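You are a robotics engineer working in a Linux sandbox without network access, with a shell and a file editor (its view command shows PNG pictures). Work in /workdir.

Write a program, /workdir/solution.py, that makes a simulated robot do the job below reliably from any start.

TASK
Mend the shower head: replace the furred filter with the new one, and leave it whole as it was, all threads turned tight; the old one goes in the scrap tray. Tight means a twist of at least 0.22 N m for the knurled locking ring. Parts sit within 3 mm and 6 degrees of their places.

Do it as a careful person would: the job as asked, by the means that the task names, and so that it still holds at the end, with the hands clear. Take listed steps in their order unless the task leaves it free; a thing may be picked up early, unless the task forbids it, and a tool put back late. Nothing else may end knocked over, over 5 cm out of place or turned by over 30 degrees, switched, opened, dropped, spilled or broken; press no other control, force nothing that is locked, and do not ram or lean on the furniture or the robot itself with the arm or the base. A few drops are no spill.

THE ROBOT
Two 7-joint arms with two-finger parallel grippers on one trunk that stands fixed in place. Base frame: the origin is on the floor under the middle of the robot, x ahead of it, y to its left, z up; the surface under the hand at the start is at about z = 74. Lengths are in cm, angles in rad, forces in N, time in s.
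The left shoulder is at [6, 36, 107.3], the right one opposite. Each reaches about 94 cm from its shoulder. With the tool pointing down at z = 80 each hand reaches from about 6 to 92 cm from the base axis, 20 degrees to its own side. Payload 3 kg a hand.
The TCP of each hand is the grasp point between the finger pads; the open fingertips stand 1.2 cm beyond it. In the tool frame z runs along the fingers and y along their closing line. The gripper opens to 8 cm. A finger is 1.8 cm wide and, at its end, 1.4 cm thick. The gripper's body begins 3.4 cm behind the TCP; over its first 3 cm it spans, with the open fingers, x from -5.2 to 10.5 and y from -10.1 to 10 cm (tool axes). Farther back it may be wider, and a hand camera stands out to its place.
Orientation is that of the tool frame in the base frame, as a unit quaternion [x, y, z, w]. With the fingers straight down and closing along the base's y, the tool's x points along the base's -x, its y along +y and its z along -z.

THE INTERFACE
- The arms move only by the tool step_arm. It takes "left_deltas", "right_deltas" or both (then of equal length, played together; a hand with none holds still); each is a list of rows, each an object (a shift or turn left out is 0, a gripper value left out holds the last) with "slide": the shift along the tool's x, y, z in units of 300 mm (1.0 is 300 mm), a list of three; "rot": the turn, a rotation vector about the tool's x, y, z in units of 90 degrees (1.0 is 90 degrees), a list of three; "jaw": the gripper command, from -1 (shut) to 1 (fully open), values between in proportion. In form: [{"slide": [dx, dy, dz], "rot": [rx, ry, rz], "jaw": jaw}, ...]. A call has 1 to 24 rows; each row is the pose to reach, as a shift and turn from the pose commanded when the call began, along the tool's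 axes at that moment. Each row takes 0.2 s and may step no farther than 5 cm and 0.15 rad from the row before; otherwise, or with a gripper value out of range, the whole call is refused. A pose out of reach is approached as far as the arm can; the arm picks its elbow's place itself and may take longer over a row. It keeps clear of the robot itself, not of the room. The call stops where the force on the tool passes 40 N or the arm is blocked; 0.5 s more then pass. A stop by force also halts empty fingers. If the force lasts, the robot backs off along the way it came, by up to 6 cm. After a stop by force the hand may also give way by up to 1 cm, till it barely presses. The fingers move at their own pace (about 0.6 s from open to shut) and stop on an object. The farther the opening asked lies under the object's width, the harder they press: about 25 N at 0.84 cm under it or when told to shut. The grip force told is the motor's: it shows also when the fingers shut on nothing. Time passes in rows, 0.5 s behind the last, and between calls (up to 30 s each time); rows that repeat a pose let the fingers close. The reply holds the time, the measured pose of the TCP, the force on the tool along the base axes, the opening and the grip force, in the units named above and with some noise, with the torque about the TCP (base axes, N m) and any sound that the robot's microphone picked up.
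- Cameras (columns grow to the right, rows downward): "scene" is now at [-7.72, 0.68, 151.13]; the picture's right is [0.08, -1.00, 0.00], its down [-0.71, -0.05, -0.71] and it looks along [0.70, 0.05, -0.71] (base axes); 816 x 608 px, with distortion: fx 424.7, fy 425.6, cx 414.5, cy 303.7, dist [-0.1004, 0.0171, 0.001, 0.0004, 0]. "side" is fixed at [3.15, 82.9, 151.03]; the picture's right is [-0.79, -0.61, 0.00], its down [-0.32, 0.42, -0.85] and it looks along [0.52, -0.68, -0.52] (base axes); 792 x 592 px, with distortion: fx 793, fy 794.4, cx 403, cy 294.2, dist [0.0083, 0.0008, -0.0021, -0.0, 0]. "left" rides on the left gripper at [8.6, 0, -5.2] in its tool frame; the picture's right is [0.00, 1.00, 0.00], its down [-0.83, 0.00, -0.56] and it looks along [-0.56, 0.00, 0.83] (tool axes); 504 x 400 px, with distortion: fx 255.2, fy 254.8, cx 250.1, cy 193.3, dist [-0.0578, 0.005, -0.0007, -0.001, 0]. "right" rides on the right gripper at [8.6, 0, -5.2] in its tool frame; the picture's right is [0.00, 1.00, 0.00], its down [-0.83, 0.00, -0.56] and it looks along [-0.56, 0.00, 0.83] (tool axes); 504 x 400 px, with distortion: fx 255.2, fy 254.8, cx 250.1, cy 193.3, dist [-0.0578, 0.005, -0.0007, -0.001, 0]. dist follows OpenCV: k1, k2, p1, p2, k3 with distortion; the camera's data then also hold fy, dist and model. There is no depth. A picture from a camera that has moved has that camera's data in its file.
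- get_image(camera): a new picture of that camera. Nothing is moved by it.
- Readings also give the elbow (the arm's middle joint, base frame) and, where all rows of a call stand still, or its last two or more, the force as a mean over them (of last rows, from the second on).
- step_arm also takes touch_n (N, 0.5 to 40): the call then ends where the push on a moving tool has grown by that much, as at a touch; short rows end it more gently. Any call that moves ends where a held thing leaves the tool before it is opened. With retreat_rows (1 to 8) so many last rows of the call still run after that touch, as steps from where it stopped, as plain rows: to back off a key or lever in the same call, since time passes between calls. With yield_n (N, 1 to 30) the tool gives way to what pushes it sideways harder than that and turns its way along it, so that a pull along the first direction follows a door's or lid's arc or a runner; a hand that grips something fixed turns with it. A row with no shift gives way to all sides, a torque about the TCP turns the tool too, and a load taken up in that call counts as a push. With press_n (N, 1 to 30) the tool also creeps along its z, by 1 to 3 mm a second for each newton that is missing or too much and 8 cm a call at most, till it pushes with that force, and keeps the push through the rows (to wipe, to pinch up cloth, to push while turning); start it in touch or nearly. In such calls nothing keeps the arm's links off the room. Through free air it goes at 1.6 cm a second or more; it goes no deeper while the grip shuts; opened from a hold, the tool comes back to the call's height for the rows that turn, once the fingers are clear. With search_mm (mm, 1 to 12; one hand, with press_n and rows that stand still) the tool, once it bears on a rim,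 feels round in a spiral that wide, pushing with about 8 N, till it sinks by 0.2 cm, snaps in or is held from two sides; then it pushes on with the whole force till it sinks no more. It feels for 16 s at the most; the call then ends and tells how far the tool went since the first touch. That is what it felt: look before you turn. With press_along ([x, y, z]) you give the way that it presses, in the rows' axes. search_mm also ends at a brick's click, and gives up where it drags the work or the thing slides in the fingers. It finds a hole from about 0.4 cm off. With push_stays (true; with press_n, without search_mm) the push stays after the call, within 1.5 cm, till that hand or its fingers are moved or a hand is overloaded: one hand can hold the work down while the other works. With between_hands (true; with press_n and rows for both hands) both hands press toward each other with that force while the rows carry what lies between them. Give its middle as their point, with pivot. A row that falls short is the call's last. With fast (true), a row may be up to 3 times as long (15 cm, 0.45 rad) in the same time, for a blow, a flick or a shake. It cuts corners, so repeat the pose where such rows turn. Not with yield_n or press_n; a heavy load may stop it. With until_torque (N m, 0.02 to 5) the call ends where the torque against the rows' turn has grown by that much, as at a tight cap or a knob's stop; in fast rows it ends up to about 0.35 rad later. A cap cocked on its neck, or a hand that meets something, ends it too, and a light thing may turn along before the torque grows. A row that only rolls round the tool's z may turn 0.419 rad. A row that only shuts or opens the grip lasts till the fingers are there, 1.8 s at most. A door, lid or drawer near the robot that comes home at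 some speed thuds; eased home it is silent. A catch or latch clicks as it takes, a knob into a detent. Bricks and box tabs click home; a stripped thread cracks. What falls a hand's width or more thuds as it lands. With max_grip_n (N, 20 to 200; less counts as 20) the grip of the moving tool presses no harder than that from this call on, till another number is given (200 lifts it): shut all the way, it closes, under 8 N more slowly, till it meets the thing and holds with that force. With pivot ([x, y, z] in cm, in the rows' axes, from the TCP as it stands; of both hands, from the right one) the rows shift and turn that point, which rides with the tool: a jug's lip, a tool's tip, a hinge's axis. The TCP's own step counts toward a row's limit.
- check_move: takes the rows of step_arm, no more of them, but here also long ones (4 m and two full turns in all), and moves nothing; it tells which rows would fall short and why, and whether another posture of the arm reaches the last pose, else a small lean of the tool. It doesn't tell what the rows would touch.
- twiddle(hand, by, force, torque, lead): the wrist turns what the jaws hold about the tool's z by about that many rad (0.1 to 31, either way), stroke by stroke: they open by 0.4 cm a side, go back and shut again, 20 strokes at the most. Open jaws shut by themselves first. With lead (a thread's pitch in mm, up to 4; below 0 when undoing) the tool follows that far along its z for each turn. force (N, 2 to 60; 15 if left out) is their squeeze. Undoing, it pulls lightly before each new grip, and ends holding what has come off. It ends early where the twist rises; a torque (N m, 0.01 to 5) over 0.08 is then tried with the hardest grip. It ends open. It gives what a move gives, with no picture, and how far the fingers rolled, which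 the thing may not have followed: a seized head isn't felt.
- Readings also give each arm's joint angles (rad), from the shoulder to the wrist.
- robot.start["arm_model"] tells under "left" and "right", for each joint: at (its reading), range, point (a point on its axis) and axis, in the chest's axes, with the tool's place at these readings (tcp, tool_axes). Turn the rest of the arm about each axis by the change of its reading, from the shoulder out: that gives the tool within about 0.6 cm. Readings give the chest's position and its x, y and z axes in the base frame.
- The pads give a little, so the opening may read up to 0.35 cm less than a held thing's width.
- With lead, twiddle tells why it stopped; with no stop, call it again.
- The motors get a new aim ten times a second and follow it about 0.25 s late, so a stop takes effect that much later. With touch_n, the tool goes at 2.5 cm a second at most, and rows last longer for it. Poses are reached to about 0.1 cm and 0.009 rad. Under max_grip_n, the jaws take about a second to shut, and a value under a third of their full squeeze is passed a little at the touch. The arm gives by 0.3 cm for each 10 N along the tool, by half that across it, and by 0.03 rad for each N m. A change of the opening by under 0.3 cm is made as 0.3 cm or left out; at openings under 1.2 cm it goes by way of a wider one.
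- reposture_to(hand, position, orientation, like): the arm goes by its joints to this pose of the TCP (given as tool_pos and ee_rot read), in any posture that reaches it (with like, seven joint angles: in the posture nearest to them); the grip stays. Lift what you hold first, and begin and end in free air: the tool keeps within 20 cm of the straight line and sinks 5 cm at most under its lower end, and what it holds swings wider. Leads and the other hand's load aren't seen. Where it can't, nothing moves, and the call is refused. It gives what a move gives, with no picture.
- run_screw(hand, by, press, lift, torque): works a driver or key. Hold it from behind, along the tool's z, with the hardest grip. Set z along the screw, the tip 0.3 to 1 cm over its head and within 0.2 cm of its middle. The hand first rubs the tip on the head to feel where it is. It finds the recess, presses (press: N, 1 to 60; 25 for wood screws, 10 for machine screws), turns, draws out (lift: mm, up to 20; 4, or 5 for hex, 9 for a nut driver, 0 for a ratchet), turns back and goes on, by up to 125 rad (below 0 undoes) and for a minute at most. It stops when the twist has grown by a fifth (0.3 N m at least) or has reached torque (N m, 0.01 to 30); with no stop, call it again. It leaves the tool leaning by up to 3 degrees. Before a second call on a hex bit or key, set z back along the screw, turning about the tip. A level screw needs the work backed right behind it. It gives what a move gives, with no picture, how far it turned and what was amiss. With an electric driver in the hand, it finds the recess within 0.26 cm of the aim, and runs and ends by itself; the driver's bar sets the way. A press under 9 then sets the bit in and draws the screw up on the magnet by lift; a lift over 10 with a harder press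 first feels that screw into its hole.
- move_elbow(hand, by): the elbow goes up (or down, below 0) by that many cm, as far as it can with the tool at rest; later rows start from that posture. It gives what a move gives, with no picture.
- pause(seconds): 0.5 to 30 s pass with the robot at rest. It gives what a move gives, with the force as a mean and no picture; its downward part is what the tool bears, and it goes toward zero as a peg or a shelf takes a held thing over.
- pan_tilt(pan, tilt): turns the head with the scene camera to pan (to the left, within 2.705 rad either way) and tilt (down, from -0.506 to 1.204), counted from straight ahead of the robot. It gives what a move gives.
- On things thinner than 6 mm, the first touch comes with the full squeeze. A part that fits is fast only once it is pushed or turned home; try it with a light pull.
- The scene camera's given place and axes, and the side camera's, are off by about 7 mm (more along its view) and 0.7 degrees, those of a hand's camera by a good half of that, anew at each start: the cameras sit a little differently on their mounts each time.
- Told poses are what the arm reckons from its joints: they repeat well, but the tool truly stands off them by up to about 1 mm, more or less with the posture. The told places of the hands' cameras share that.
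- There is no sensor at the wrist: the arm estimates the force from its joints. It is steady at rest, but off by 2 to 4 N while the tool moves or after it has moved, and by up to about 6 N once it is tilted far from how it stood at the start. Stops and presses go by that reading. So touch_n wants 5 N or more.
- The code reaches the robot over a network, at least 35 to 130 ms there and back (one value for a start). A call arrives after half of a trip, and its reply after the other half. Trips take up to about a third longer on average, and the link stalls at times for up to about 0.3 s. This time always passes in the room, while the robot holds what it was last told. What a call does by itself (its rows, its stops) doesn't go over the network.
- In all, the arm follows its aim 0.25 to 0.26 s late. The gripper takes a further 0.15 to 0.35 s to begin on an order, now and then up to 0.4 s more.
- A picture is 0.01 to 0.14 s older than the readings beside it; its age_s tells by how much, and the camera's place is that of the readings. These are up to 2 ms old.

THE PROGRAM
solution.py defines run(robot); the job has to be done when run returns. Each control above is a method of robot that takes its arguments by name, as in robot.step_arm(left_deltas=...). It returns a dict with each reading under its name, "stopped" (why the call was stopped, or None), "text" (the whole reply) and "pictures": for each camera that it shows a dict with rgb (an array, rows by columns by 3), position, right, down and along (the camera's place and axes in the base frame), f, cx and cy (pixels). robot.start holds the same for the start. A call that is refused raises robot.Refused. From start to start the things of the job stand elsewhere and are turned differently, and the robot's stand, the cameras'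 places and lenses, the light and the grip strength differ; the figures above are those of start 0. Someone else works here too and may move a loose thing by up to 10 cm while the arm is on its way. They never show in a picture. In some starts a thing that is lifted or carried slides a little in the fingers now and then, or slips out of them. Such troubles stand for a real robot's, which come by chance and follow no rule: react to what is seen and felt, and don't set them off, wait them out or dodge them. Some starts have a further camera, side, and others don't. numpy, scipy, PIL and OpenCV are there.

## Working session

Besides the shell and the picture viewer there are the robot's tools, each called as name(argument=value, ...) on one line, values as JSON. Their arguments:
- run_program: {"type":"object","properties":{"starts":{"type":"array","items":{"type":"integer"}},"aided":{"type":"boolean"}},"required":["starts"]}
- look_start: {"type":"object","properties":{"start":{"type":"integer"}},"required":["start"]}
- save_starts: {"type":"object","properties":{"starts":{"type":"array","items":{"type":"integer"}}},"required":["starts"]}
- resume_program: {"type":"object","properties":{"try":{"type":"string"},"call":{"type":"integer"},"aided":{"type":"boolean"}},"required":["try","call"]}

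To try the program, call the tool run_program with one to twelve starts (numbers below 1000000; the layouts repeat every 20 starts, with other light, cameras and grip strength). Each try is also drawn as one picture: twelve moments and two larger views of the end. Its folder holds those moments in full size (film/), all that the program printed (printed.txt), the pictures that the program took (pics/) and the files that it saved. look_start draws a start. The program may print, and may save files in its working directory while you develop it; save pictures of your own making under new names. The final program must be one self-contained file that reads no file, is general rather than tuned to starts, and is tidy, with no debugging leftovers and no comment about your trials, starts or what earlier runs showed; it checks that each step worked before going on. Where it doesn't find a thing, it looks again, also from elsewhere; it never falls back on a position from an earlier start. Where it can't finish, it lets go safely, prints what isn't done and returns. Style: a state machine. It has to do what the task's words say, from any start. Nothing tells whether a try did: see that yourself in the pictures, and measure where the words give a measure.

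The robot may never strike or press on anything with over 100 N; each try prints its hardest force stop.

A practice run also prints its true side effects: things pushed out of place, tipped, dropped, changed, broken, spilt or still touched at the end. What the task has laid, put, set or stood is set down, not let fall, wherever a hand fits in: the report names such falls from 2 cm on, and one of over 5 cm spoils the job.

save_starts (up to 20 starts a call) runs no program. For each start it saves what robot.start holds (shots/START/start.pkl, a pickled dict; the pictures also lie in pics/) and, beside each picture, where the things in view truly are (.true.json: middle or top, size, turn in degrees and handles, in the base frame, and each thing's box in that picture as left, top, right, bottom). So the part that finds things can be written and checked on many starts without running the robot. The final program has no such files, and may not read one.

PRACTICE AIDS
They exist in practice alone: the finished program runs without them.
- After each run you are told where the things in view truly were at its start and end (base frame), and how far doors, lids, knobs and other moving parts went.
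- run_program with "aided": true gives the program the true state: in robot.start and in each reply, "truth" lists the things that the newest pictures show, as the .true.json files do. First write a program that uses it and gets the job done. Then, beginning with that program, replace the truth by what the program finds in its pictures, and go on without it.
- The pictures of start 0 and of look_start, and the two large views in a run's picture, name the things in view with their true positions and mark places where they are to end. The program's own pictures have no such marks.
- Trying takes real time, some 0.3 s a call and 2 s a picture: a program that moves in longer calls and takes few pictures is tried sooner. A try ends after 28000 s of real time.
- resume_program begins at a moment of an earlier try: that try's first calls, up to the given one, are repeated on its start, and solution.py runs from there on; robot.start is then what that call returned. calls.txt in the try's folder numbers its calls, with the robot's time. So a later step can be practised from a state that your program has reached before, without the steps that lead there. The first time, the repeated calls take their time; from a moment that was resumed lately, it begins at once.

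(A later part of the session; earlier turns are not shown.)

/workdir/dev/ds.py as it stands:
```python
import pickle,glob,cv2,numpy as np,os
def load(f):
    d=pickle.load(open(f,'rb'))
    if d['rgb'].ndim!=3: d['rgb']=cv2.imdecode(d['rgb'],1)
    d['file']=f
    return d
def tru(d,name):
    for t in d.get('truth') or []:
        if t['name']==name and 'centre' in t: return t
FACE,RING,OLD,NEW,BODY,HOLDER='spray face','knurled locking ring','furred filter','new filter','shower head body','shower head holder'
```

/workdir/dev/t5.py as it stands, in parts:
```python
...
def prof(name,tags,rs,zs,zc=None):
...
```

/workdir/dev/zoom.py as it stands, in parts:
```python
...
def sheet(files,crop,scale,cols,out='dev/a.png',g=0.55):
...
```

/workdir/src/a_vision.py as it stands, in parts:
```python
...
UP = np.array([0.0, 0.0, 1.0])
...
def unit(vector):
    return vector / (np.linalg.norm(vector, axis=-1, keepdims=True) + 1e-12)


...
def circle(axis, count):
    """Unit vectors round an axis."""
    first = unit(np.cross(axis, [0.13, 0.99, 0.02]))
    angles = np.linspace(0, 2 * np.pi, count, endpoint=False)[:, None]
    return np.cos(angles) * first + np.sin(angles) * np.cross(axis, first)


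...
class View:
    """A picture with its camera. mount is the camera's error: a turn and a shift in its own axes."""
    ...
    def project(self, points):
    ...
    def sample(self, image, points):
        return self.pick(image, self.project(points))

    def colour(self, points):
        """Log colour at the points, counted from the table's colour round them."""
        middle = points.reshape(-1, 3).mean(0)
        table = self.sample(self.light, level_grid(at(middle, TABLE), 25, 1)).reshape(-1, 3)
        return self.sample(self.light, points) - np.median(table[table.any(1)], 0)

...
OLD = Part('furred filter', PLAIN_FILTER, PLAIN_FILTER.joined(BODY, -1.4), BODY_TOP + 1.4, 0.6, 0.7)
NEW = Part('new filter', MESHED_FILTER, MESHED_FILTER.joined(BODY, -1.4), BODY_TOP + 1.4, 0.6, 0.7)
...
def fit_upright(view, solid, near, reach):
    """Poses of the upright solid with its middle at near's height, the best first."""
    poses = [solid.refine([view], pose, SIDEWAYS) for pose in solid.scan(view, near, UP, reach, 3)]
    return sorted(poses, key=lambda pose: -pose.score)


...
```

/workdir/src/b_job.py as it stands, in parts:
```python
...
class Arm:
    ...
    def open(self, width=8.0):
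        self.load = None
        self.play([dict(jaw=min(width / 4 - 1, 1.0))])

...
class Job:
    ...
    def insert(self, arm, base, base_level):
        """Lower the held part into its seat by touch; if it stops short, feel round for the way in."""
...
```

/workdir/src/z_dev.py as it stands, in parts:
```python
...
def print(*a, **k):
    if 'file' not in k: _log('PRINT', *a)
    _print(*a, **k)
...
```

```bash
cd /workdir; cut -c1-260 runs/025_start8/log.txt | head -250 | grep -v "^.* \. left {'max_grip" | cut -c1-230
```

```text
   0.0 #0  > survey 
   6.3 #4    pic 1 scene body [56.8, -13.3, 79.2] t0 | new [59.8, 13.7, 75.8] t0 | face [56.8, -13.3, 83.7] t0 | ring [56.8, -13.3, 81.9] t0
   6.3 #4    = find_plate view scrap tray [60, 0] 45 [] -> scrap tray [ 61.25 -37.25  74.  ] 84
   6.3 #4    = find_plate view spares tray [60, 0] 45 [scrap tray [ 61.25 -37.25  74.  ] 84] -> spares tray [61. 14. 74.] 104
   6.3 #4    = find_plate view holder [60, 0] 45 [scrap tray [ 61.25 -37.25  74.  ] 84, spares tray [61. 14. 74.] 104] -> holder [ 58.  -13.5  74. ] 60
   6.3 #4  < survey -> State.CALIBRATE
   6.3 #4  > calibrate 
  10.5 #6    pic 2 right body [56.8, -13.3, 79.2] t0 | new [59.8, 13.7, 75.8] t0 | face [56.8, -13.3, 83.7] t0 | ring [56.8, -13.3, 81.9] t0
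  10.5 #6    = find_nozzles view [ 58.  -13.5  85.4] 12 -> Nozzles(0.66 [ 56.84 -13.58  85.4 ])
  13.5 #8    pic 3 right body [56.8, -13.3, 79.2] t0 | new [59.8, 13.7, 75.8] t0 | face [56.8, -13.3, 83.7] t0 | ring [56.8, -13.3, 81.9] t0
  13.5 #8    = find_nozzles view [ 56.84 -13.58  85.4 ] 1.50 -> Nozzles(0.57 [ 56.76 -13.58  85.4 ])
  15.9 #10    pic 4 right body [56.8, -13.3, 79.2] t0 | new [59.8, 13.7, 75.8] t0 | face [56.8, -13.3, 83.7] t0 | ring [56.8, -13.3, 81.9] t0
  15.9 #10    = find_nozzles view [ 56.76 -13.58  85.4 ] 1.50 -> Nozzles(0.58 [ 56.68 -13.42  85.4 ])
  21.8 #13    pic 5 right body [56.8, -13.3, 79.2] t0 | new [59.8, 13.7, 75.8] t0 | face [56.8, -13.3, 83.7] t0 | ring [56.8, -13.3, 81.9] t0
  21.8 #13    = find_nozzles view [ 56.68 -13.42  85.4 ] 1.50 -> Nozzles(0.61 [ 57.08 -13.34  85.4 ])
  23.1 #15    pic 6 right body [56.8, -13.3, 79.2] t0 | new [59.8, 13.7, 75.8] t0 | face [56.8, -13.3, 83.7] t0 | ring [56.8, -13.3, 81.9] t0
  23.1 #15    = find_nozzles view [ 57.08 -13.34  85.4 ] 1.50 -> Nozzles(0.56 [ 57.04 -13.42  85.4 ])
  23.1 #15    = solve_mount [[view, Nozzles(0.66 [ 56.84 -13.58  85.4 ])], [view, Nozzles(0.57 [ 56.76 -13.58  85.4 ])], [view, Nozzles(0.58 [ 56.68 -13.42  85.4 ])]] -> [[-0.01 -0.   -0.    0.14  0.14 -0.07], [ 56.86 -13.37  85.4
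  31.5 #19    pic 7 left body [56.8, -13.3, 79.2] t0 | new [59.8, 13.7, 75.8] t0 | face [56.8, -13.3, 83.7] t0 | ring [56.8, -13.3, 81.9] t0
  31.5 #19    = find_nozzles view [ 56.86 -13.37  85.4 ] 12 -> Nozzles(0.70 [ 57.58 -13.49  85.4 ])
  34.7 #21    pic 8 left body [56.8, -13.3, 79.2] t0 | new [59.8, 13.7, 75.8] t0 | face [56.8, -13.3, 83.7] t0 | ring [56.8, -13.3, 81.9] t0
  34.7 #21    = find_nozzles view [ 57.58 -13.49  85.4 ] 1.50 -> Nozzles(0.59 [ 57.54 -13.45  85.4 ])
  37.1 #23    pic 9 left body [56.8, -13.3, 79.2] t0 | new [59.8, 13.7, 75.8] t0 | face [56.8, -13.3, 83.7] t0 | ring [56.8, -13.3, 81.9] t0
  37.1 #23    = find_nozzles view [ 57.54 -13.45  85.4 ] 1.50 -> Nozzles(0.59 [ 57.42 -12.93  85.4 ])
  43.2 #26    pic 10 left body [56.8, -13.3, 79.2] t0 | new [59.8, 13.7, 75.8] t0 | face [56.8, -13.3, 83.7] t0 | ring [56.8, -13.3, 81.9] t0
  43.2 #26    = find_nozzles view [ 57.42 -12.93  85.4 ] 1.50 -> Nozzles(0.61 [ 56.7  -13.93  85.4 ])
  44.5 #28    pic 11 left body [56.8, -13.3, 79.2] t0 | new [59.8, 13.7, 75.8] t0 | face [56.8, -13.3, 83.7] t0 | ring [56.8, -13.3, 81.9] t0
  44.5 #28    = find_nozzles view [ 56.7  -13.93  85.4 ] 1.50 -> Nozzles(0.59 [ 56.74 -13.89  85.4 ])
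  44.5 #28    = solve_mount [[view, Nozzles(0.70 [ 57.58 -13.49  85.4 ])], [view, Nozzles(0.59 [ 57.54 -13.45  85.4 ])], [view, Nozzles(0.59 [ 57.42 -12.93  85.4 ])]] -> [[-0.   -0.01 -0.    0.06 -0.47 -0.42], [ 56.95 -13.32  85.4
  44.5 #28  < calibrate -> State.UNSCREW
  44.5 #28  > unscrew 
  44.5 #28    > find_head  left  83.70
  45.8 #30      pic 12 left body [56.8, -13.3, 79.2] t0 | new [59.8, 13.7, 75.8] t0 | face [56.8, -13.3, 83.7] t0 | ring [56.8, -13.3, 81.9] t0
  45.8 #30      = fit_upright view  [ 56.95 -13.32  83.7 ] 1.50 -> [Pose([ 56.93 -13.27  83.7 ] lean 0 head 0 s 0.54), Pose([ 57.16 -12.08  83.7 ] lean 0 head 0 s 0.27)]
  45.8 #30    < find_head -> [ 56.93 -13.27  82.  ]
 107.9 #64    pic 13 left body [56.8, -13.3, 79.2] t0 | new [59.8, 13.7, 75.8] t0 | face [56.8, -13.4, 83.7] t0 | ring [56.9, -13.3, 83.6] t1
 107.9 #64    = face_stays  left [ 56.93 -13.27  82.  ] -> True
 107.9 #64    = free_spot  locking ring -> [40.95 -3.82 74.  ]
 107.9 #64    > put_down  left [40.95 -3.82 74.  ]
 115.8 #69      . left {'touch_n': 5} [40.99, -3.81, 75.35] F [0.2, -0.1, -0.1] M [-0.16, 0.01, 0.37] w 5.63 31.0 stopped in row 9 (left hand): the force on the tool changed by as much as was asked; the commanded pose now lies on 
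 119.5 #72    < put_down -> None
 119.5 #72  < unscrew -> State.REMOVE_RING
 119.5 #72  > remove_ring 
 119.5 #72    > locate  locking ring
 119.5 #72      > find_standing  locking ring [40.99 -3.81 74.75]
 121.0 #75        pic 14 left body [56.8, -13.3, 79.2] t0 | new [59.8, 13.7, 75.8] t0 | face [56.9, -13.3, 83.7] t0 | ring [41.0, -3.9, 74.8] t0
 121.0 #75        = fit_upright view  [40.99 -3.81 74.85] 2 -> [Pose([41.11 -3.78 74.85] lean 0 head 0 s 0.62)]
 121.0 #75        = is_upright view locking ring  Pose([41.11 -3.78 74.85] lean 0 head 0 s 0.62) -> True
 121.0 #75      < find_standing -> Pose([41.11 -3.78 74.85] lean 0 head 0 s 0.62)
 121.0 #75    < locate -> Pose([41.11 -3.78 74.85] lean 0 head 0 s 0.62)
 121.0 #75  < remove_ring -> State.REMOVE_FACE
 121.0 #75  > remove_face 
 121.0 #75    > locate  spray face
 121.0 #75      > find_standing  spray face [ 56.93 -13.27  83.7 ]
 124.0 #78        pic 15 left body [56.8, -13.3, 79.2] t0 | new [59.8, 13.7, 75.8] t0 | face [56.9, -13.3, 83.7] t0 | ring [41.0, -3.9, 74.8] t0
 124.0 #78        = fit_upright view  [ 56.93 -13.27  83.7 ] 1.50 -> [Pose([ 56.99 -13.27  83.7 ] lean 0 head 0 s 0.54)]
 124.0 #78        = find_nozzles view [ 56.99 -13.27  85.4 ] 0.40 [0.96, 1.00, 1.04] -> Nozzles(0.60 [ 56.95 -13.31  85.4 ])
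 124.0 #78        = is_upright view spray face  Pose([ 56.99 -13.27  83.7 ] lean 0 head 0 s 0.54) -> True
 124.0 #78      < find_standing -> Pose([ 56.99 -13.27  83.7 ] lean 0 head 0 s 0.54)
 124.0 #78    < locate -> Pose([ 56.99 -13.27  83.7 ] lean 0 head 0 s 0.54)
 124.0 #78    > take  left spray face Pose([ 56.99 -13.27  83.7 ] lean 0 head 0 s 0.54)
 129.7 #83      pic 16 left body [56.8, -13.3, 79.2] t0 | new [59.8, 13.7, 75.8] t0 | face [56.9, -13.3, 83.7] t0 | ring [41.0, -3.9, 74.8] t0
 132.1 #84      . left {'touch_n': 10} [56.95, -13.32, 84.75] F [0.3, 0.4, -0.3] M [-0.2, 0.12, 0.29] w 6.61 0.0 
 134.0 #85    < take -> True
 134.0 #85    = free_spot  spray face -> [37.45  7.68 74.  ]
 134.0 #85    > put_down  left [37.45  7.68 74.  ]
 141.6 #90      . left {'touch_n': 5} [37.44, 7.65, 76.8] F [0.5, -0.6, 0.2] M [0.06, 0.03, 0.12] w 4.38 31.2 stopped in row 9 (left hand): the force on the tool changed by as much as was asked; the commanded pose now lies on the 
 145.1 #93    < put_down -> None
 145.1 #93  < remove_face -> State.REMOVE_FACE
 145.1 #93  > remove_face 
 145.1 #93    > locate  spray face
 145.1 #93      > find_standing  spray face [37.44  7.65 75.7 ]
 146.9 #96        pic 17 left body [56.8, -13.3, 79.2] t0 | new [59.8, 13.7, 75.8] t0 | face [37.4, 7.6, 75.7] t0 | ring [41.0, -3.9, 74.8] t0 | fur [56.8, -13.3, 83.4] t0
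 146.9 #96        = fit_upright view  [37.44  7.65 75.7 ] 2 -> [Pose([37.49  7.62 75.7 ] lean 0 head 0 s 0.46), Pose([38.44  9.49 75.7 ] lean 0 head 0 s 0.12)]
 146.9 #96        = find_nozzles view [37.49  7.62 77.4 ] 0.40 [0.96, 1.00, 1.04] -> Nozzles(0.66 [37.49  7.62 77.4 ])
 146.9 #96        = is_upright view spray face  Pose([37.49  7.62 75.7 ] lean 0 head 0 s 0.46) -> True
 146.9 #96      < find_standing -> Pose([37.49  7.62 75.7 ] lean 0 head 0 s 0.46)
 146.9 #96    < locate -> Pose([37.49  7.62 75.7 ] lean 0 head 0 s 0.46)
 146.9 #96  < remove_face -> State.SCRAP_FILTER
 146.9 #96  > scrap_filter 
 146.9 #96    > locate  furred filter
 146.9 #96      > find_standing  furred filter [ 56.99 -13.27  83.4 ]
 155.0 #101        pic 18 right body [56.8, -13.3, 79.2] t0 | new [59.8, 13.7, 75.8] t0 | face [37.4, 7.6, 75.7] t0 | ring [41.0, -3.9, 74.8] t0 | fur [56.8, -13.3, 83.4] t0
 155.0 #101        = fit_upright view  [ 56.99 -13.27  83.4 ] 1.50 -> [Pose([ 56.83 -13.34  83.4 ] lean 0 head 0 s 0.65), Pose([ 56.06 -13.42  83.4 ] lean 0 head 0 s 0.41), Pose([ 58.34 -11.77  83.4 ] lean 0 head 0 s 0.02)]
 155.0 #101        = is_upright view furred filter  Pose([ 56.83 -13.34  83.4 ] lean 0 head 0 s 0.65) -> True
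 155.0 #101      < find_standing -> Pose([ 56.83 -13.34  83.4 ] lean 0 head 0 s 0.65)
 155.0 #101    < locate -> Pose([ 56.83 -13.34  83.4 ] lean 0 head 0 s 0.65)
 155.0 #101    > take  right furred filter Pose([ 56.83 -13.34  83.4 ] lean 0 head 0 s 0.65)
 160.5 #106      pic 19 right body [56.8, -13.3, 79.2] t0 | new [59.8, 13.7, 75.8] t0 | face [37.4, 7.6, 75.7] t0 | ring [41.0, -3.9, 74.8] t0 | fur [56.8, -13.3, 83.4] t0
 162.8 #107      . right {'touch_n': 10} [56.85, -13.27, 84.12] F [-0.3, 1.9, 0.2] M [-0.16, -0.13, -0.19] w 5.19 0.1 
 165.1 #108      . right {'max_grip_n': 30} [56.84, -13.34, 84.12] F [-0.3, 1.8, 0.2] M [-0.11, -0.1, -0.09] w 2.93 31.6 
 165.1 #108    < take -> True
 165.1 #108    > find_scrap_tray  right
 168.3 #111      pic 20 right body [56.8, -13.3, 79.2] t0 | new [59.8, 13.7, 75.8] t0 | face [37.4, 7.6, 75.7] t0 | ring [41.0, -3.9, 74.8] t0 | fur [60.2, -37.1, 89.3] t0
 168.3 #111      = find_plate view scrap tray [ 60.2  -37.07  74.  ] 12 -> scrap tray [ 60.2  -36.82  74.  ] 84
 168.3 #111    < find_scrap_tray -> [ 60.2  -36.82  74.4 ]
 168.3 #111    > put_down  right [ 60.2  -36.82  74.4 ]
 173.4 #115      . right {'touch_n': 5} [60.26, -36.7, 76.53] F [0.6, 1.7, 0.4] M [-0.15, 0.04, 0.07] w 2.93 31.8 stopped in row 9 (right hand): the force on the tool changed by as much as was asked; the commanded pose now lies on
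 176.9 #118    < put_down -> None
 176.9 #118  < scrap_filter -> State.SCRAP_FILTER
 176.9 #118  > scrap_filter 
 176.9 #118    > locate  furred filter
 176.9 #118      > find_standing  furred filter [ 60.26 -36.7   75.83]
 178.9 #121        pic 21 right body [56.8, -13.3, 79.2] t0 | new [59.8, 13.7, 75.8] t0 | face [37.4, 7.6, 75.7] t0 | ring [41.0, -3.9, 74.8] t0 | fur [60.3, -36.8, 75.8] t0
 178.9 #121        = fit_upright view  [ 60.26 -36.7   75.8 ] 2 -> [Pose([ 60.28 -36.74  75.8 ] lean 0 head 0 s 0.58), Pose([ 61.84 -34.46  75.8 ] lean 0 head 0 s 0.20), Pose([ 60.71 -35.25  75.8 ] lean 0 head 0 s 0.11)]
 178.9 #121        = is_upright view furred filter  Pose([ 60.28 -36.74  75.8 ] lean 0 head 0 s 0.58) -> False
 178.9 #121        = is_upright view furred filter  Pose([ 61.84 -34.46  75.8 ] lean 0 head 0 s 0.20) -> False
 178.9 #121        = is_upright view furred filter  Pose([ 60.71 -35.25  75.8 ] lean 0 head 0 s 0.11) -> False
 179.9 #123        pic 22 right body [56.8, -13.3, 79.2] t0 | new [59.8, 13.7, 75.8] t0 | face [37.4, 7.6, 75.7] t0 | ring [41.0, -3.9, 74.8] t0 | fur [60.3, -36.8, 75.8] t0
 179.9 #123        = fit_upright view  [ 60.26 -36.7   75.8 ] 12 -> [Pose([ 60.25 -36.78  75.8 ] lean 0 head 0 s 0.58), Pose([ 56.16 -34.26  75.8 ] lean 0 head 0 s 0.29), Pose([ 56.59 -37.35  75.8 ] lean 0 head 0 s 0.26)]
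 179.9 #123        = is_upright view furred filter  Pose([ 60.25 -36.78  75.8 ] lean 0 head 0 s 0.58) -> False
 179.9 #123        = is_upright view furred filter  Pose([ 56.16 -34.26  75.8 ] lean 0 head 0 s 0.29) -> False
 179.9 #123        = is_upright view furred filter  Pose([ 56.59 -37.35  75.8 ] lean 0 head 0 s 0.26) -> False
 181.1 #125        pic 23 right body [56.8, -13.3, 79.2] t0 | new [59.8, 13.7, 75.8] t0 | face [37.4, 7.6, 75.7] t0 | ring [41.0, -3.9, 74.8] t0 | fur [60.3, -36.8, 75.8] t0
 181.1 #125        = fit_upright view  [ 60.26 -36.7   75.8 ] 2 -> [Pose([ 60.25 -36.77  75.8 ] lean 0 head 0 s 0.56), Pose([ 61.92 -34.6   75.8 ] lean 0 head 0 s 0.22), Pose([ 60.71 -35.24  75.8 ] lean 0 head 0 s 0.12)]
 181.1 #125        = is_upright view furred filter  Pose([ 60.25 -36.77  75.8 ] lean 0 head 0 s 0.56) -> False
 181.1 #125        = is_upright view furred filter  Pose([ 61.92 -34.6   75.8 ] lean 0 head 0 s 0.22) -> False
 181.1 #125        = is_upright view furred filter  Pose([ 60.71 -35.24  75.8 ] lean 0 head 0 s 0.12) -> False
 181.1 #125      < find_standing -> None
 181.1 #125      PRINT Searching for the furred filter.
 181.1 #125      > find_lying  furred filter [ 60.26 -36.7   74.4 ]
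 182.1 #127        pic 24 right body [56.8, -13.3, 79.2] t0 | new [59.8, 13.7, 75.8] t0 | face [37.4, 7.6, 75.7] t0 | ring [41.0, -3.9, 74.8] t0 | fur [60.3, -36.8, 75.8] t0
 185.1 #129        pic 25 right body [56.8, -13.3, 79.2] t0 | new [59.8, 13.7, 75.8] t0 | face [37.4, 7.6, 75.7] t0 | ring [41.0, -3.9, 74.8] t0 | fur [60.3, -36.8, 75.8] t0
 189.6 #131        pic 26 right body [56.8, -13.3, 79.2] t0 | new [59.8, 13.7, 75.8] t0 | face [37.4, 7.6, 75.7] t0 | ring [41.0, -3.9, 74.8] t0 | fur [60.3, -36.8, 75.8] t0
 189.6 #131        = fit_lying [view, view, view] furred filter [ 60.26 -36.7   74.4 ] -> Pose([ 60.3  -36.78  75.78] lean 1 head 152 s 0.58)
 189.6 #131      < find_lying -> Pose([ 60.3  -36.78  75.78] lean 1 head 152 s 0.58)
 189.6 #131    < locate -> Pose([ 60.3  -36.78  75.78] lean 1 head 152 s 0.58)
 189.6 #131  < scrap_filter -> State.FIT_FILTER
 189.6 #131  > fit_filter 
 189.6 #131    > locate  new filter
 189.6 #131      > find_standing  new filter [61.  14.  75.8]
 201.6 #136        pic 27 left body [56.8, -13.3, 79.2] t0 | new [59.8, 13.7, 75.8] t0 | face [37.4, 7.6, 75.7] t0 | ring [41.0, -3.9, 74.8] t0 | fur [60.3, -36.8, 75.8] t0
 201.6 #136        = fit_upright view  [61.  14.  75.8] 2 -> [Pose([59.94 13.82 75.8 ] lean 0 head 0 s 0.61), Pose([62.88 11.61 75.8 ] lean 0 head 0 s 0.19), Pose([62.7  15.13 75.8 ] lean 0 head 0 s 0.16)]
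 201.6 #136        = is_upright view new filter  Pose([59.94 13.82 75.8 ] lean 0 head 0 s 0.61) -> False
 201.6 #136        = is_upright view new filter  Pose([62.88 11.61 75.8 ] lean 0 head 0 s 0.19) -> False
 201.6 #136        = is_upright view new filter  Pose([62.7  15.13 75.8 ] lean 0 head 0 s 0.16) -> False
 202.6 #138        pic 28 left body [56.8, -13.3, 79.2] t0 | new [59.8, 13.7, 75.8] t0 | face [37.4, 7.6, 75.7] t0 | ring [41.0, -3.9, 74.8] t0 | fur [60.3, -36.8, 75.8] t0
 202.6 #138        = fit_upright view  [61.  14.  75.8] 12 -> [Pose([59.94 13.81 75.8 ] lean 0 head 0 s 0.61), Pose([54.73 18.42 75.8 ] lean 0 head 0 s 0.26), Pose([65.12  9.6  75.8 ] lean 0 head 0 s 0.23)]
 202.6 #138        = is_upright view new filter  Pose([59.94 13.81 75.8 ] lean 0 head 0 s 0.61) -> True
 203.8 #140        pic 29 left body [56.8, -13.3, 79.2] t0 | new [59.8, 13.7, 75.8] t0 | face [37.4, 7.6, 75.7] t0 | ring [41.0, -3.9, 74.8] t0 | fur [60.3, -36.8, 75.8] t0
 203.8 #140        = fit_upright view  [59.94 13.81 75.8 ] 2 -> [Pose([59.94 13.8  75.8 ] lean 0 head 0 s 0.65), Pose([58.15 11.1  75.8 ] lean 0 head 0 s 0.19), Pose([61.6  11.22 75.8 ] lean 0 head 0 s 0.17)]
 203.8 #140        = is_upright view new filter  Pose([59.94 13.8  75.8 ] lean 0 head 0 s 0.65) -> True
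 203.8 #140      < find_standing -> Pose([59.94 13.8  75.8 ] lean 0 head 0 s 0.65)
 203.8 #140    < locate -> Pose([59.94 13.8  75.8 ] lean 0 head 0 s 0.65)
 203.8 #140    > take  left new filter Pose([59.94 13.8  75.8 ] lean 0 head 0 s 0.65)
 209.6 #145      pic 30 left body [56.8, -13.3, 79.2] t0 | new [59.8, 13.7, 75.8] t0 | face [37.4, 7.6, 75.7] t0 | ring [41.0, -3.9, 74.8] t0 | fur [60.3, -36.8, 75.8] t0
 212.0 #146      . left {'touch_n': 10} [59.85, 13.8, 76.51] F [-0.1, -0.7, -1.1] M [0.25, 0.18, 0.37] w 5.16 0.1 
 213.2 #147    < take -> True
 213.2 #147    > insert  left  82.00
 213.2 #147      > find_head  left  82.00
 217.9 #150        pic 31 left body [56.8, -13.3, 79.2] t0 | new [58.2, -13.4, 90.4] t0 | face [37.4, 7.6, 75.7] t0 | ring [41.0, -3.9, 74.8] t0 | fur [60.3, -36.8, 75.8] t0
 217.9 #150        = fit_upright view  [ 56.83 -13.34  82.  ] 1.50 -> [Pose([ 56.92 -13.26  82.  ] lean 0 head 0 s 0.61)]
 217.9 #150      < find_head -> [ 56.92 -13.26  82.  ]
 217.9 #150      = measure_load left view -> Pose([ 58.4  -13.42  90.3 ] lean 0 head 180 s 0.62)
 222.6 #153      . left {'touch_n': 5} [56.91, -13.27, 84.1] F [-0.2, -1.3, 0.5] M [0.18, 0.0, 0.33] w 2.87 30.5 stopped in row 7 (left hand): the force on the tool changed by as much as was asked; the commanded pose now lies on t
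 222.6 #154      pic 32 left body [56.8, -13.3, 79.2] t0 | new [56.8, -13.3, 83.4] t0 | face [37.4, 7.6, 75.7] t0 | ring [41.0, -3.9, 74.8] t0 | fur [60.3, -36.8, 75.8] t0
 222.6 #154      = measure_load left view -> Pose([ 56.99 -13.34  83.34] lean 0 head 162 s 0.51)
 226.0 #157    < insert -> None
 226.0 #157  < fit_filter -> State.FIT_FILTER
 226.0 #157  > fit_filter 
 226.0 #157    > locate  new filter
 226.0 #157      > find_standing  new filter [ 56.99 -13.34  83.34]
 228.1 #160        pic 33 left body [56.8, -13.3, 79.2] t0 | new [56.8, -13.3, 83.4] t0 | face [37.4, 7.6, 75.7] t0 | ring [41.0, -3.9, 74.8] t0 | fur [60.3, -36.8, 75.8] t0
 228.1 #160        = fit_upright view  [ 56.92 -13.26  83.4 ] 1.50 -> [Pose([ 56.92 -13.31  83.4 ] lean 0 head 0 s 0.60), Pose([ 55.63 -13.44  83.4 ] lean 0 head 0 s 0.22)]
 228.1 #160        = is_upright view new filter  Pose([ 56.92 -13.31  83.4 ] lean 0 head 0 s 0.60) -> True
 228.1 #160      < find_standing -> Pose([ 56.92 -13.31  83.4 ] lean 0 head 0 s 0.60)
 228.1 #160    < locate -> Pose([ 56.92 -13.31  83.4 ] lean 0 head 0 s 0.60)
 228.1 #160  < fit_filter -> State.FIT_FACE
 228.1 #160  > fit_face 
 228.1 #160    > locate  spray face
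 228.1 #160      > find_standing  spray face [37.49  7.62 75.7 ]
 231.3 #163        pic 34 left body [56.8, -13.3, 79.2] t0 | new [56.8, -13.3, 83.4] t0 | face [37.4, 7.6, 75.7] t0 | ring [41.0, -3.9, 74.8] t0 | fur [60.3, -36.8, 75.8] t0
 231.3 #163        = fit_upright view  [37.49  7.62 75.7 ] 2 -> [Pose([37.54  7.67 75.7 ] lean 0 head 0 s 0.50)]
 231.3 #163        = find_nozzles view [37.54  7.67 77.4 ] 0.40 [0.96, 1.00, 1.04] -> Nozzles(0.67 [37.54  7.63 77.4 ])
 231.3 #163        = is_upright view spray face  Pose([37.54  7.67 75.7 ] lean 0 head 0 s 0.50) -> True
 231.3 #163      < find_standing -> Pose([37.54  7.67 75.7 ] lean 0 head 0 s 0.50)
 231.3 #163    < locate -> Pose([37.54  7.67 75.7 ] lean 0 head 0 s 0.50)
 231.3 #163    > take  left spray face Pose([37.54  7.67 75.7 ] lean 0 head 0 s 0.50)
 237.1 #168      pic 35 left body [56.8, -13.3, 79.2] t0 | new [56.8, -13.3, 83.4] t0 | face [37.4, 7.6, 75.7] t0 | ring [41.0, -3.9, 74.8] t0 | fur [60.3, -36.8, 75.8] t0
 239.5 #169      . left {'touch_n': 10} [37.46, 7.58, 76.85] F [-0.3, -0.5, -0.5] M [0.09, -0.05, 0.36] w 6.67 0.1 
 241.2 #170    < take -> True
 241.2 #170    > insert  left  83.40
 241.2 #170      > find_head  left  83.40
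 246.3 #173        pic 36 left body [56.8, -13.3, 79.2] t0 | new [56.8, -13.3, 83.4] t0 | face [58.2, -13.4, 91.2] t0 | ring [41.0, -3.9, 74.8] t0 | fur [60.3, -36.8, 75.8] t0
 246.3 #173        = fit_upright view  [ 56.92 -13.31  83.4 ] 1.50 -> [Pose([ 56.93 -13.29  83.4 ] lean 0 head 0 s 0.64)]
 246.3 #173      < find_head -> [ 56.93 -13.29  82.  ]
 246.3 #173      = measure_load left view -> Pose([ 58.41 -13.46  91.13] lean 1 head -26 s 0.66)
 252.4 #176      . left {'touch_n': 5} [56.89, -13.29, 84.82] F [0.4, 0.3, 0.3] M [0.18, 0.06, 0.21] w 4.38 31.1 stopped in row 15 (left hand): the force on the tool changed by as much as was asked; the commanded pose now lies on 
 252.4 #177      pic 37 left body [56.8, -13.4, 79.2] t0 | new [56.8, -13.3, 83.4] t0 | face [56.8, -13.4, 83.7] t0 | ring [41.0, -3.9, 74.8] t0 | fur [60.3, -36.8, 75.8] t0
 252.4 #177      = measure_load left view -> Pose([ 56.95 -13.37  83.61] lean 0 head -29 s 0.64)
 255.7 #180    < insert -> None
 255.7 #180  < fit_face -> State.FIT_FACE
 255.7 #180  > fit_face 
 255.7 #180    > locate  spray face
 255.7 #180      > find_standing  spray face [ 56.95 -13.37  83.61]
 257.6 #183        pic 38 left body [56.8, -13.4, 79.2] t0 | new [56.8, -13.3, 83.4] t0 | face [56.8, -13.4, 83.7] t0 | ring [41.0, -3.9, 74.8] t0 | fur [60.3, -36.8, 75.8] t0
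 257.6 #183        = fit_upright view  [ 56.93 -13.29  83.7 ] 1.50 -> [Pose([ 56.88 -13.32  83.7 ] lean 0 head 0 s 0.55), Pose([ 58.9  -13.59  83.7 ] lean 0 head 0 s 0.11)]
 257.6 #183        = find_nozzles view [ 56.88 -13.32  85.4 ] 0.40 [0.96, 1.00, 1.04] -> Nozzles(0.60 [ 56.88 -13.36  85.4 ])
 257.6 #183        = is_upright view spray face  Pose([ 56.88 -13.32  83.7 ] lean 0 head 0 s 0.55) -> True
 257.6 #183      < find_standing -> Pose([ 56.88 -13.32  83.7 ] lean 0 head 0 s 0.55)
 257.6 #183    < locate -> Pose([ 56.88 -13.32  83.7 ] lean 0 head 0 s 0.55)
 257.6 #183  < fit_face -> State.FIT_RING
 257.6 #183  > fit_ring 
 257.6 #183    > locate  locking ring
 257.6 #183      > find_standing  locking ring [41.11 -3.78 74.85]
 260.7 #186        pic 39 left body [56.8, -13.4, 79.2] t0 | new [56.8, -13.3, 83.4] t0 | face [56.8, -13.4, 83.7] t0 | ring [41.0, -3.9, 74.8] t0 | fur [60.3, -36.8, 75.8] t0
 260.7 #186        = fit_upright view  [41.11 -3.78 74.85] 2 -> [Pose([41.09 -3.8  74.85] lean 0 head 0 s 0.61)]
 260.7 #186        = is_upright view locking ring  Pose([41.09 -3.8  74.85] lean 0 head 0 s 0.61) -> True
 260.7 #186      < find_standing -> Pose([41.09 -3.8  74.85] lean 0 head 0 s 0.61)
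 260.7 #186    < locate -> Pose([41.09 -3.8  74.85] lean 0 head 0 s 0.61)
 260.7 #186    > take  left locking ring Pose([41.09 -3.8  74.85] lean 0 head 0 s 0.61)
 266.0 #191      pic 40 left body [56.8, -13.4, 79.2] t0 | new [56.8, -13.3, 83.4] t0 | face [56.8, -13.4, 83.7] t0 | ring [41.0, -3.9, 74.8] t0 | fur [60.3, -36.8, 75.8] t0
 268.4 #192      . left {'touch_n': 10} [41.1, -3.79, 75.4] F [-0.7, -1.0, 0.2] M [0.02, -0.02, 0.21] w 7.97 0.1 
 270.1 #193    < take -> True
 270.1 #193    > insert  left  83.70
 270.1 #193      > find_head  left  83.70
 274.7 #196        pic 41 left body [56.8, -13.4, 79.2] t0 | new [56.8, -13.3, 83.4] t0 | face [56.8, -13.4, 83.7] t0 | ring [58.3, -13.5, 92.1] t0 | fur [60.3, -36.8, 75.8] t0
 274.7 #196        = fit_upright view  [ 56.88 -13.32  83.7 ] 1.50 -> [Pose([ 56.89 -13.31  83.7 ] lean 0 head 0 s 0.53), Pose([ 55.63 -13.12  83.7 ] lean 0 head 0 s 0.25)]
 274.7 #196      < find_head -> [ 56.89 -13.31  82.  ]
 274.7 #196      = measure_load left view -> Pose([ 58.38 -13.45  91.99] lean 0 head -0 s 0.45)
 281.7 #199      . left {'touch_n': 5} [56.89, -13.27, 83.04] F [0.5, 0.0, 0.2] M [-0.02, -0.03, 0.18] w 5.57 29.5 stopped in row 18 (left hand): the force on the tool changed by as much as was asked; the commanded pose now lies o
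 281.7 #200      pic 42 left body [56.8, -13.3, 79.2] t0 | new [56.7, -13.3, 83.4] t0 | face [56.7, -13.3, 83.7] t0 | ring [56.8, -13.3, 82.5] t0 | fur [60.3, -36.8, 75.8] t0
 281.7 #200      = measure_load left view -> Pose([ 57.02 -13.35  82.24] lean 2 head -0 s 0.25)
 285.2 #203    < insert -> None
 285.2 #203  < fit_ring -> State.FIT_RING
 285.2 #203  > fit_ring 
 285.2 #203    > locate  locking ring
 285.2 #203      > find_standing  locking ring [ 57.02 -13.35  82.24]
 286.8 #206        pic 43 left body [56.8, -13.3, 79.2] t0 | new [56.8, -13.3, 83.4] t0 | face [56.8, -13.3, 83.7] t0 | ring [56.8, -13.3, 82.5] t0 | fur [60.3, -36.8, 75.8] t0
 286.8 #206        = fit_upright view  [ 56.89 -13.31  82.5 ] 1.50 -> [Pose([ 56.91 -13.27  82.5 ] lean 0 head 0 s 0.45), Pose([ 57.8  -13.44  82.5 ] lean 0 head 0 s 0.30), Pose([ 54.88 -13.49  82.5 ] lean 0 head 0 s 0.30)]
 286.8 #206        = is_upright view locking ring  Pose([ 56.91 -13.27  82.5 ] lean 0 head 0 s 0.45) -> True
 288.0 #208        pic 44 left body [56.8, -13.3, 79.2] t0 | new [56.8, -13.3, 83.4] t0 | face [56.8, -13.3, 83.7] t0 | ring [56.8, -13.3, 82.5] t0 | fur [60.3, -36.8, 75.8] t0
 288.0 #208        = fit_upright view  [ 57.02 -13.35  76.65] 2 -> [Pose([ 56.65 -12.11  76.65] lean 0 head 0 s 0.21)]
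 288.0 #208        = is_upright view locking ring  Pose([ 56.65 -12.11  76.65] lean 0 head 0 s 0.21) -> False
 289.0 #210        pic 45 left body [56.8, -13.3, 79.2] t0 | new [56.8, -13.3, 83.4] t0 | face [56.8, -13.3, 83.7] t0 | ring [56.8, -13.3, 82.5] t0 | fur [60.3, -36.8, 75.8] t0
 289.0 #210        = fit_upright view  [ 57.02 -13.35  76.65] 12 -> [Pose([ 56.19 -12.5   76.65] lean 0 head 0 s 0.21), Pose([ 47.63 -17.7   76.65] lean 0 head 0 s 0.18), Pose([52.55 -5.1  76.65] lean 0 head 0 s 0.18)]
 289.0 #210        = is_upright view locking ring  Pose([ 56.19 -12.5   76.65] lean 0 head 0 s 0.21) -> False
 289.0 #210        = is_upright view locking ring  Pose([ 47.63 -17.7   76.65] lean 0 head 0 s 0.18) -> False
```

```bash
cd /workdir; cat > dev/pv.py <<'EOF'
import sys; sys.path.insert(0,'dev'); sys.path.insert(0,'src')
import glob,cv2,numpy as np
from ds import load,tru
def pics(run,ns): return [f"{glob.glob('runs/'+run+'*')[0]}/{int(n):03d}.pkl" for n in ns]
if __name__=='__main__':
    from zoom import sheet
    sheet(pics(sys.argv[1],sys.argv[4:]),None,float(sys.argv[2]),int(sys.argv[3]))
EOF
python3 dev/pv.py 025 1.25 3 21 27 41 42 43 13; grep -n "fit_lying\|> take\|< take" runs/025_start8/log.txt | cut -c1-200 | tail -22
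```

```text
283: 354.4 #240    < take -> False
311: 378.5 #255        = fit_lying [view, view, view] locking ring [53.91 12.74 74.4 ] -> Pose([51.75 10.98 74.16] lean 92 head -178 s 0.45)
315: 392.1 #261        = fit_lying [view, view, view] locking ring [51.75 10.98 74.4 ] -> Pose([48.46  7.94 76.  ] lean 94 head -3 s 0.45)
318: 392.1 #261    > take  left locking ring Pose([48.46  7.94 76.  ] lean 94 head -3 s 0.45)
349: 420.6 #282        = fit_lying [view, view, view] locking ring [48.46  7.94 74.  ] -> None
357: 443.4 #291        = fit_lying [view, view, view] locking ring [58.45 14.18 74.4 ] -> Pose([56.15 11.65 77.44] lean 109 head 174 s 0.50)
361: 455.3 #297        = fit_lying [view, view, view] locking ring [56.15 11.65 74.4 ] -> Pose([59.33  8.1  76.12] lean 127 head 103 s 0.41)
364: 455.3 #297    > take  left locking ring Pose([59.33  8.1  76.12] lean 127 head 103 s 0.41)
395: 485.6 #318        = fit_lying [view, view, view] locking ring [59.33  8.1  74.4 ] -> Pose([57.03 10.74 78.47] lean 120 head -82 s 0.37)
399: 498.7 #324        = fit_lying [view, view, view] locking ring [57.03 10.74 74.4 ] -> Pose([54.28 12.46 74.05] lean 95 head 13 s 0.46)
402: 498.7 #324    > take  left locking ring Pose([54.28 12.46 74.05] lean 95 head 13 s 0.46)
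403: 498.7 #324    < take -> False
404: 498.7 #324    > take  right locking ring Pose([54.28 12.46 74.05] lean 95 head 13 s 0.46)
405: 498.7 #324    < take -> False
434: 521.0 #339        = fit_lying [view, view, view] locking ring [54.28 12.46 74.4 ] -> Pose([55.24  8.54 74.31] lean 86 head 12 s 0.38)
438: 535.1 #345        = fit_lying [view, view, view] locking ring [55.24  8.54 74.4 ] -> Pose([53.51 11.31 76.89] lean 93 head -166 s 0.43)
441: 535.1 #345    > take  left locking ring Pose([53.51 11.31 76.89] lean 93 head -166 s 0.43)
472: 564.9 #366        = fit_lying [view, view, view] locking ring [53.51 11.31 74.4 ] -> Pose([53.15 12.33 76.51] lean 82 head 14 s 0.43)
475: 564.9 #366    > take  left locking ring Pose([53.15 12.33 76.51] lean 82 head 14 s 0.43)
506: 596.3 #387        = fit_lying [view, view, view] locking ring [53.15 12.33 74.  ] -> Pose([49.99  9.58 75.81] lean 95 head -10 s 0.43)
510: 610.7 #393        = fit_lying [view, view, view] locking ring [49.99  9.58 74.  ] -> Pose([51.95 11.99 77.26] lean 60 head 13 s 0.48)
513: 610.7 #393    > take  left locking ring Pose([51.95 11.99 77.26] lean 60 head 13 s 0.48)
```

View /workdir/dev/a.png

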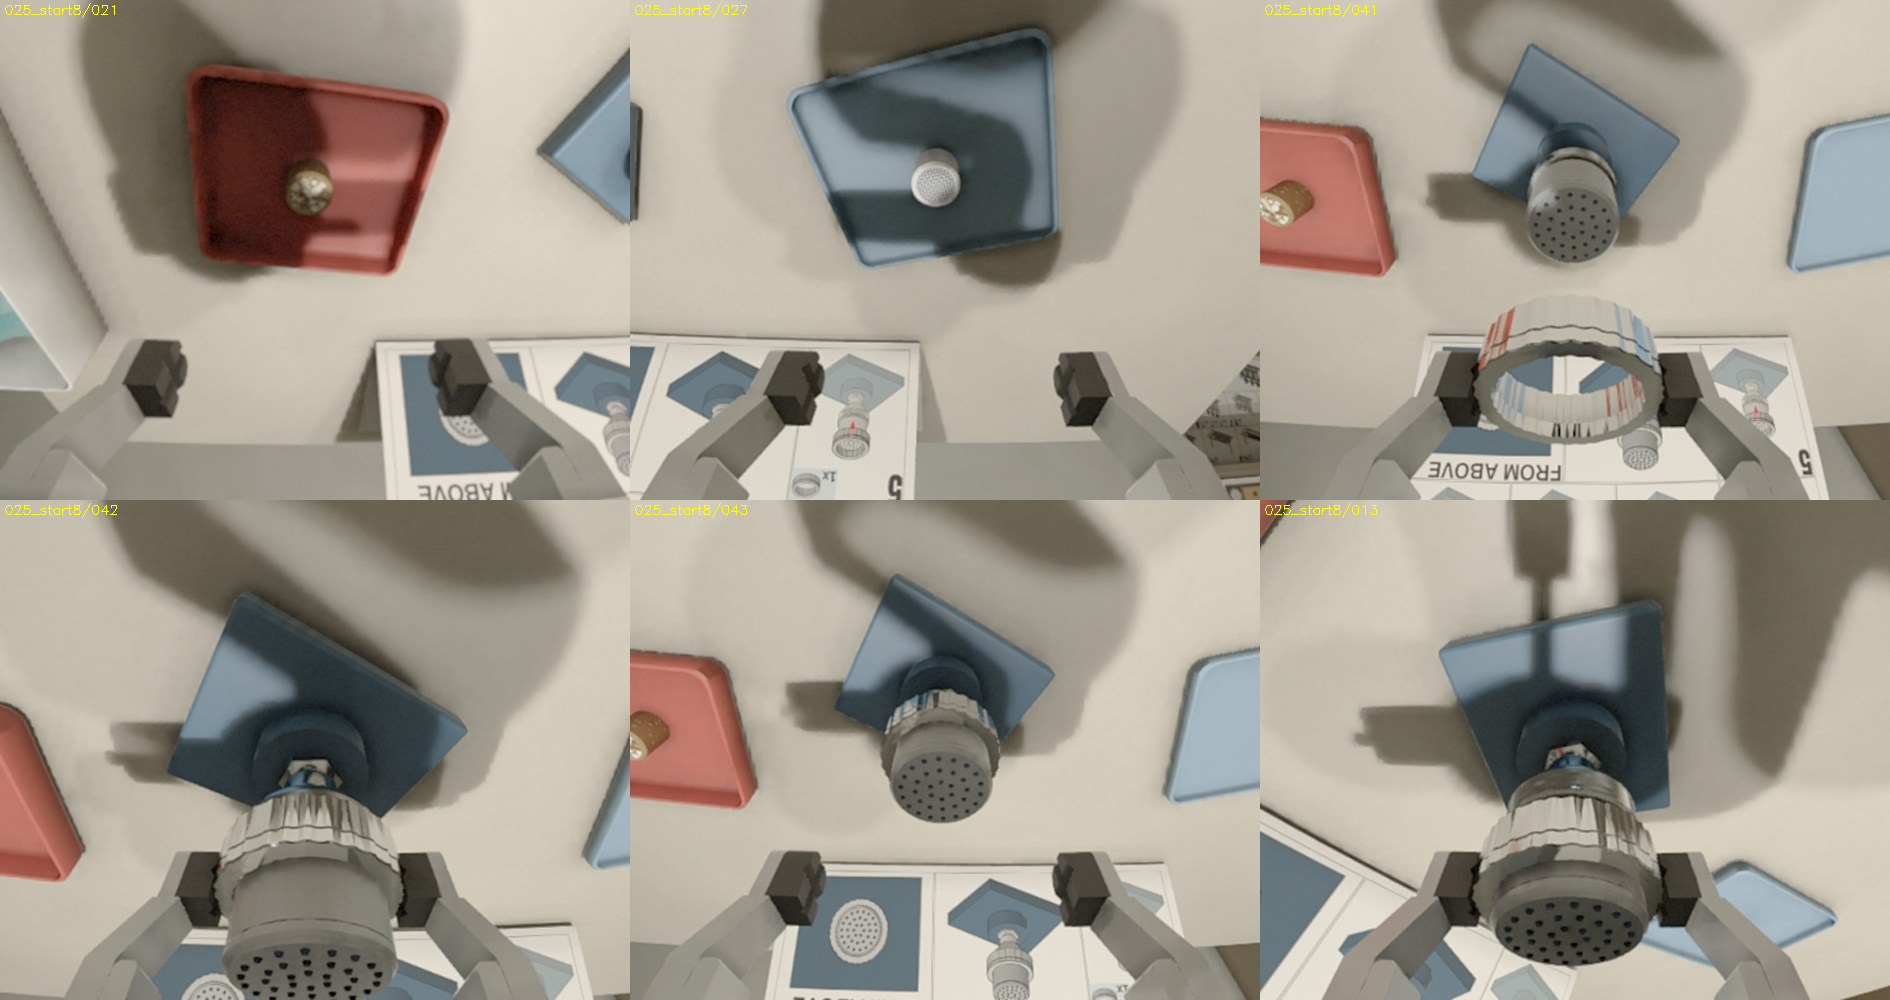

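```bash
cd /workdir; cat > dev/u3.py <<'EOF'
import sys,time; sys.path.insert(0,'dev'); sys.path.insert(0,'src')
import ds,glob,pickle,os
from ds import load,tru
from a_vision import *
np.set_printoptions(precision=2,suppress=True,linewidth=220)
M=pickle.load(open('dev/mounts.pkl','rb'))
R={}
for run in M:
  for tag,P,n in (('new12',NEW,ds.NEW),('new4.5',NEW,ds.NEW),('newin_left',NEW,ds.NEW),('facein_over',NEW,ds.NEW),('old_L',OLD,ds.OLD),('old12',OLD,ds.OLD),('old4.5',OLD,ds.OLD),('old_left',OLD,ds.OLD),('scrap',OLD,ds.OLD),('quit_look',NEW,ds.NEW)):
    g=glob.glob(run+f'/*{tag}.pkl')
    if not g: continue
    d=load(g[0]); v=View(d,M[run] if d['cam']=='left' else np.zeros(6)); t=tru(d,n)
    if not t or t['tilt']>3 : continue
    c=np.array(t['centre'])
    if not 50<v.project(c)[0]<450: continue
    pose=fit_upright(v,P.solid,c,1.5)[0]; c=pose.centre
    out=circle(unit(v.place-c),24); col=v.colour(c+np.vstack([r*out for r in (0.4,0.8,1.2)])); rb=col[:,0]-col[:,2]; gb=col[:,1]-col[:,2]
    o=circle(UP,36); prof=[v.sample(v.grey,c+1.4*UP+r*o) for r in (0.7,1.0,1.3,1.36)]
    R.setdefault((tag,P.name),[]).append([pose.score,np.median(rb),np.percentile(rb,75),np.percentile(gb,75),np.median(prof[2]-prof[1]),np.median(prof[3]-prof[1]),np.percentile(prof[2]-prof[1],25)])
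for k,v in R.items(): v=np.array(v); print(k,len(v),'\n  min',v.min(0),'med',np.median(v,0),'max',v.max(0))
EOF
python3 dev/u3.py
```

```text
('new12', 'new filter') 24 
  min [ 0.59 -0.15 -0.11 -0.07  0.29  0.27  0.22] med [ 0.63 -0.1  -0.06 -0.03  0.38  0.38  0.33] max [ 0.71 -0.03  0.01  0.01  0.46  0.53  0.42]
('new4.5', 'new filter') 24 
  min [ 0.5  -0.12 -0.09 -0.05  0.29  0.22  0.22] med [0.61 0.01 0.04 0.06 0.36 0.4  0.27] max [0.7  0.2  0.25 0.19 0.46 0.53 0.41]
('newin_left', 'new filter') 21 
  min [ 0.48 -0.12 -0.09 -0.01  0.34  0.34  0.25] med [ 0.56 -0.02  0.02  0.04  0.41  0.52  0.33] max [0.6  0.14 0.18 0.1  0.46 0.59 0.41]
('facein_over', 'new filter') 20 
  min [ 0.47 -0.19 -0.15 -0.01  0.31  0.34  0.25] med [ 0.56 -0.02  0.02  0.05  0.39  0.44  0.31] max [0.63 0.25 0.26 0.09 0.45 0.58 0.4 ]
('old_L', 'furred filter') 24 
  min [ 0.46  0.24  0.42  0.33 -0.34 -0.41 -0.62] med [ 0.54  0.5   0.6   0.39 -0.23 -0.09 -0.5 ] max [ 0.59  0.64  0.81  0.47 -0.11  0.17 -0.37]
('old12', 'furred filter') 24 
  min [ 0.39  0.18  0.41  0.26 -0.34 -0.41 -0.59] med [ 0.56  0.25  0.51  0.32 -0.25 -0.3  -0.47] max [ 0.7   0.51  0.7   0.41  0.03 -0.03 -0.11]
('old4.5', 'furred filter') 24 
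  min [ 0.25  0.37  0.54  0.34 -0.34 -0.26 -0.62] med [ 0.5   0.49  0.6   0.4  -0.16 -0.07 -0.48] max [ 0.63  0.71  0.8   0.44  0.62  1.2  -0.03]
('old_left', 'furred filter') 24 
  min [ 0.24  0.24  0.43  0.25 -0.44 -0.61 -0.73] med [ 0.49  0.43  0.56  0.33 -0.28 -0.36 -0.52] max [ 0.6   0.55  0.72  0.5   0.   -0.08 -0.32]
('scrap', 'furred filter') 24 
  min [ 0.42  0.13  0.34  0.21 -0.59 -0.64 -0.71] med [ 0.59  0.21  0.4   0.24 -0.33 -0.42 -0.5 ] max [ 0.7   0.35  0.53  0.3  -0.17 -0.24 -0.36]
('quit_look', 'new filter') 2 
  min [ 0.53 -0.07 -0.06 -0.03  0.09  0.01 -0.2 ] med [ 0.54 -0.    0.02 -0.03  0.15  0.09 -0.1 ] max [ 0.55  0.07  0.11 -0.03  0.21  0.17 -0.01]
```

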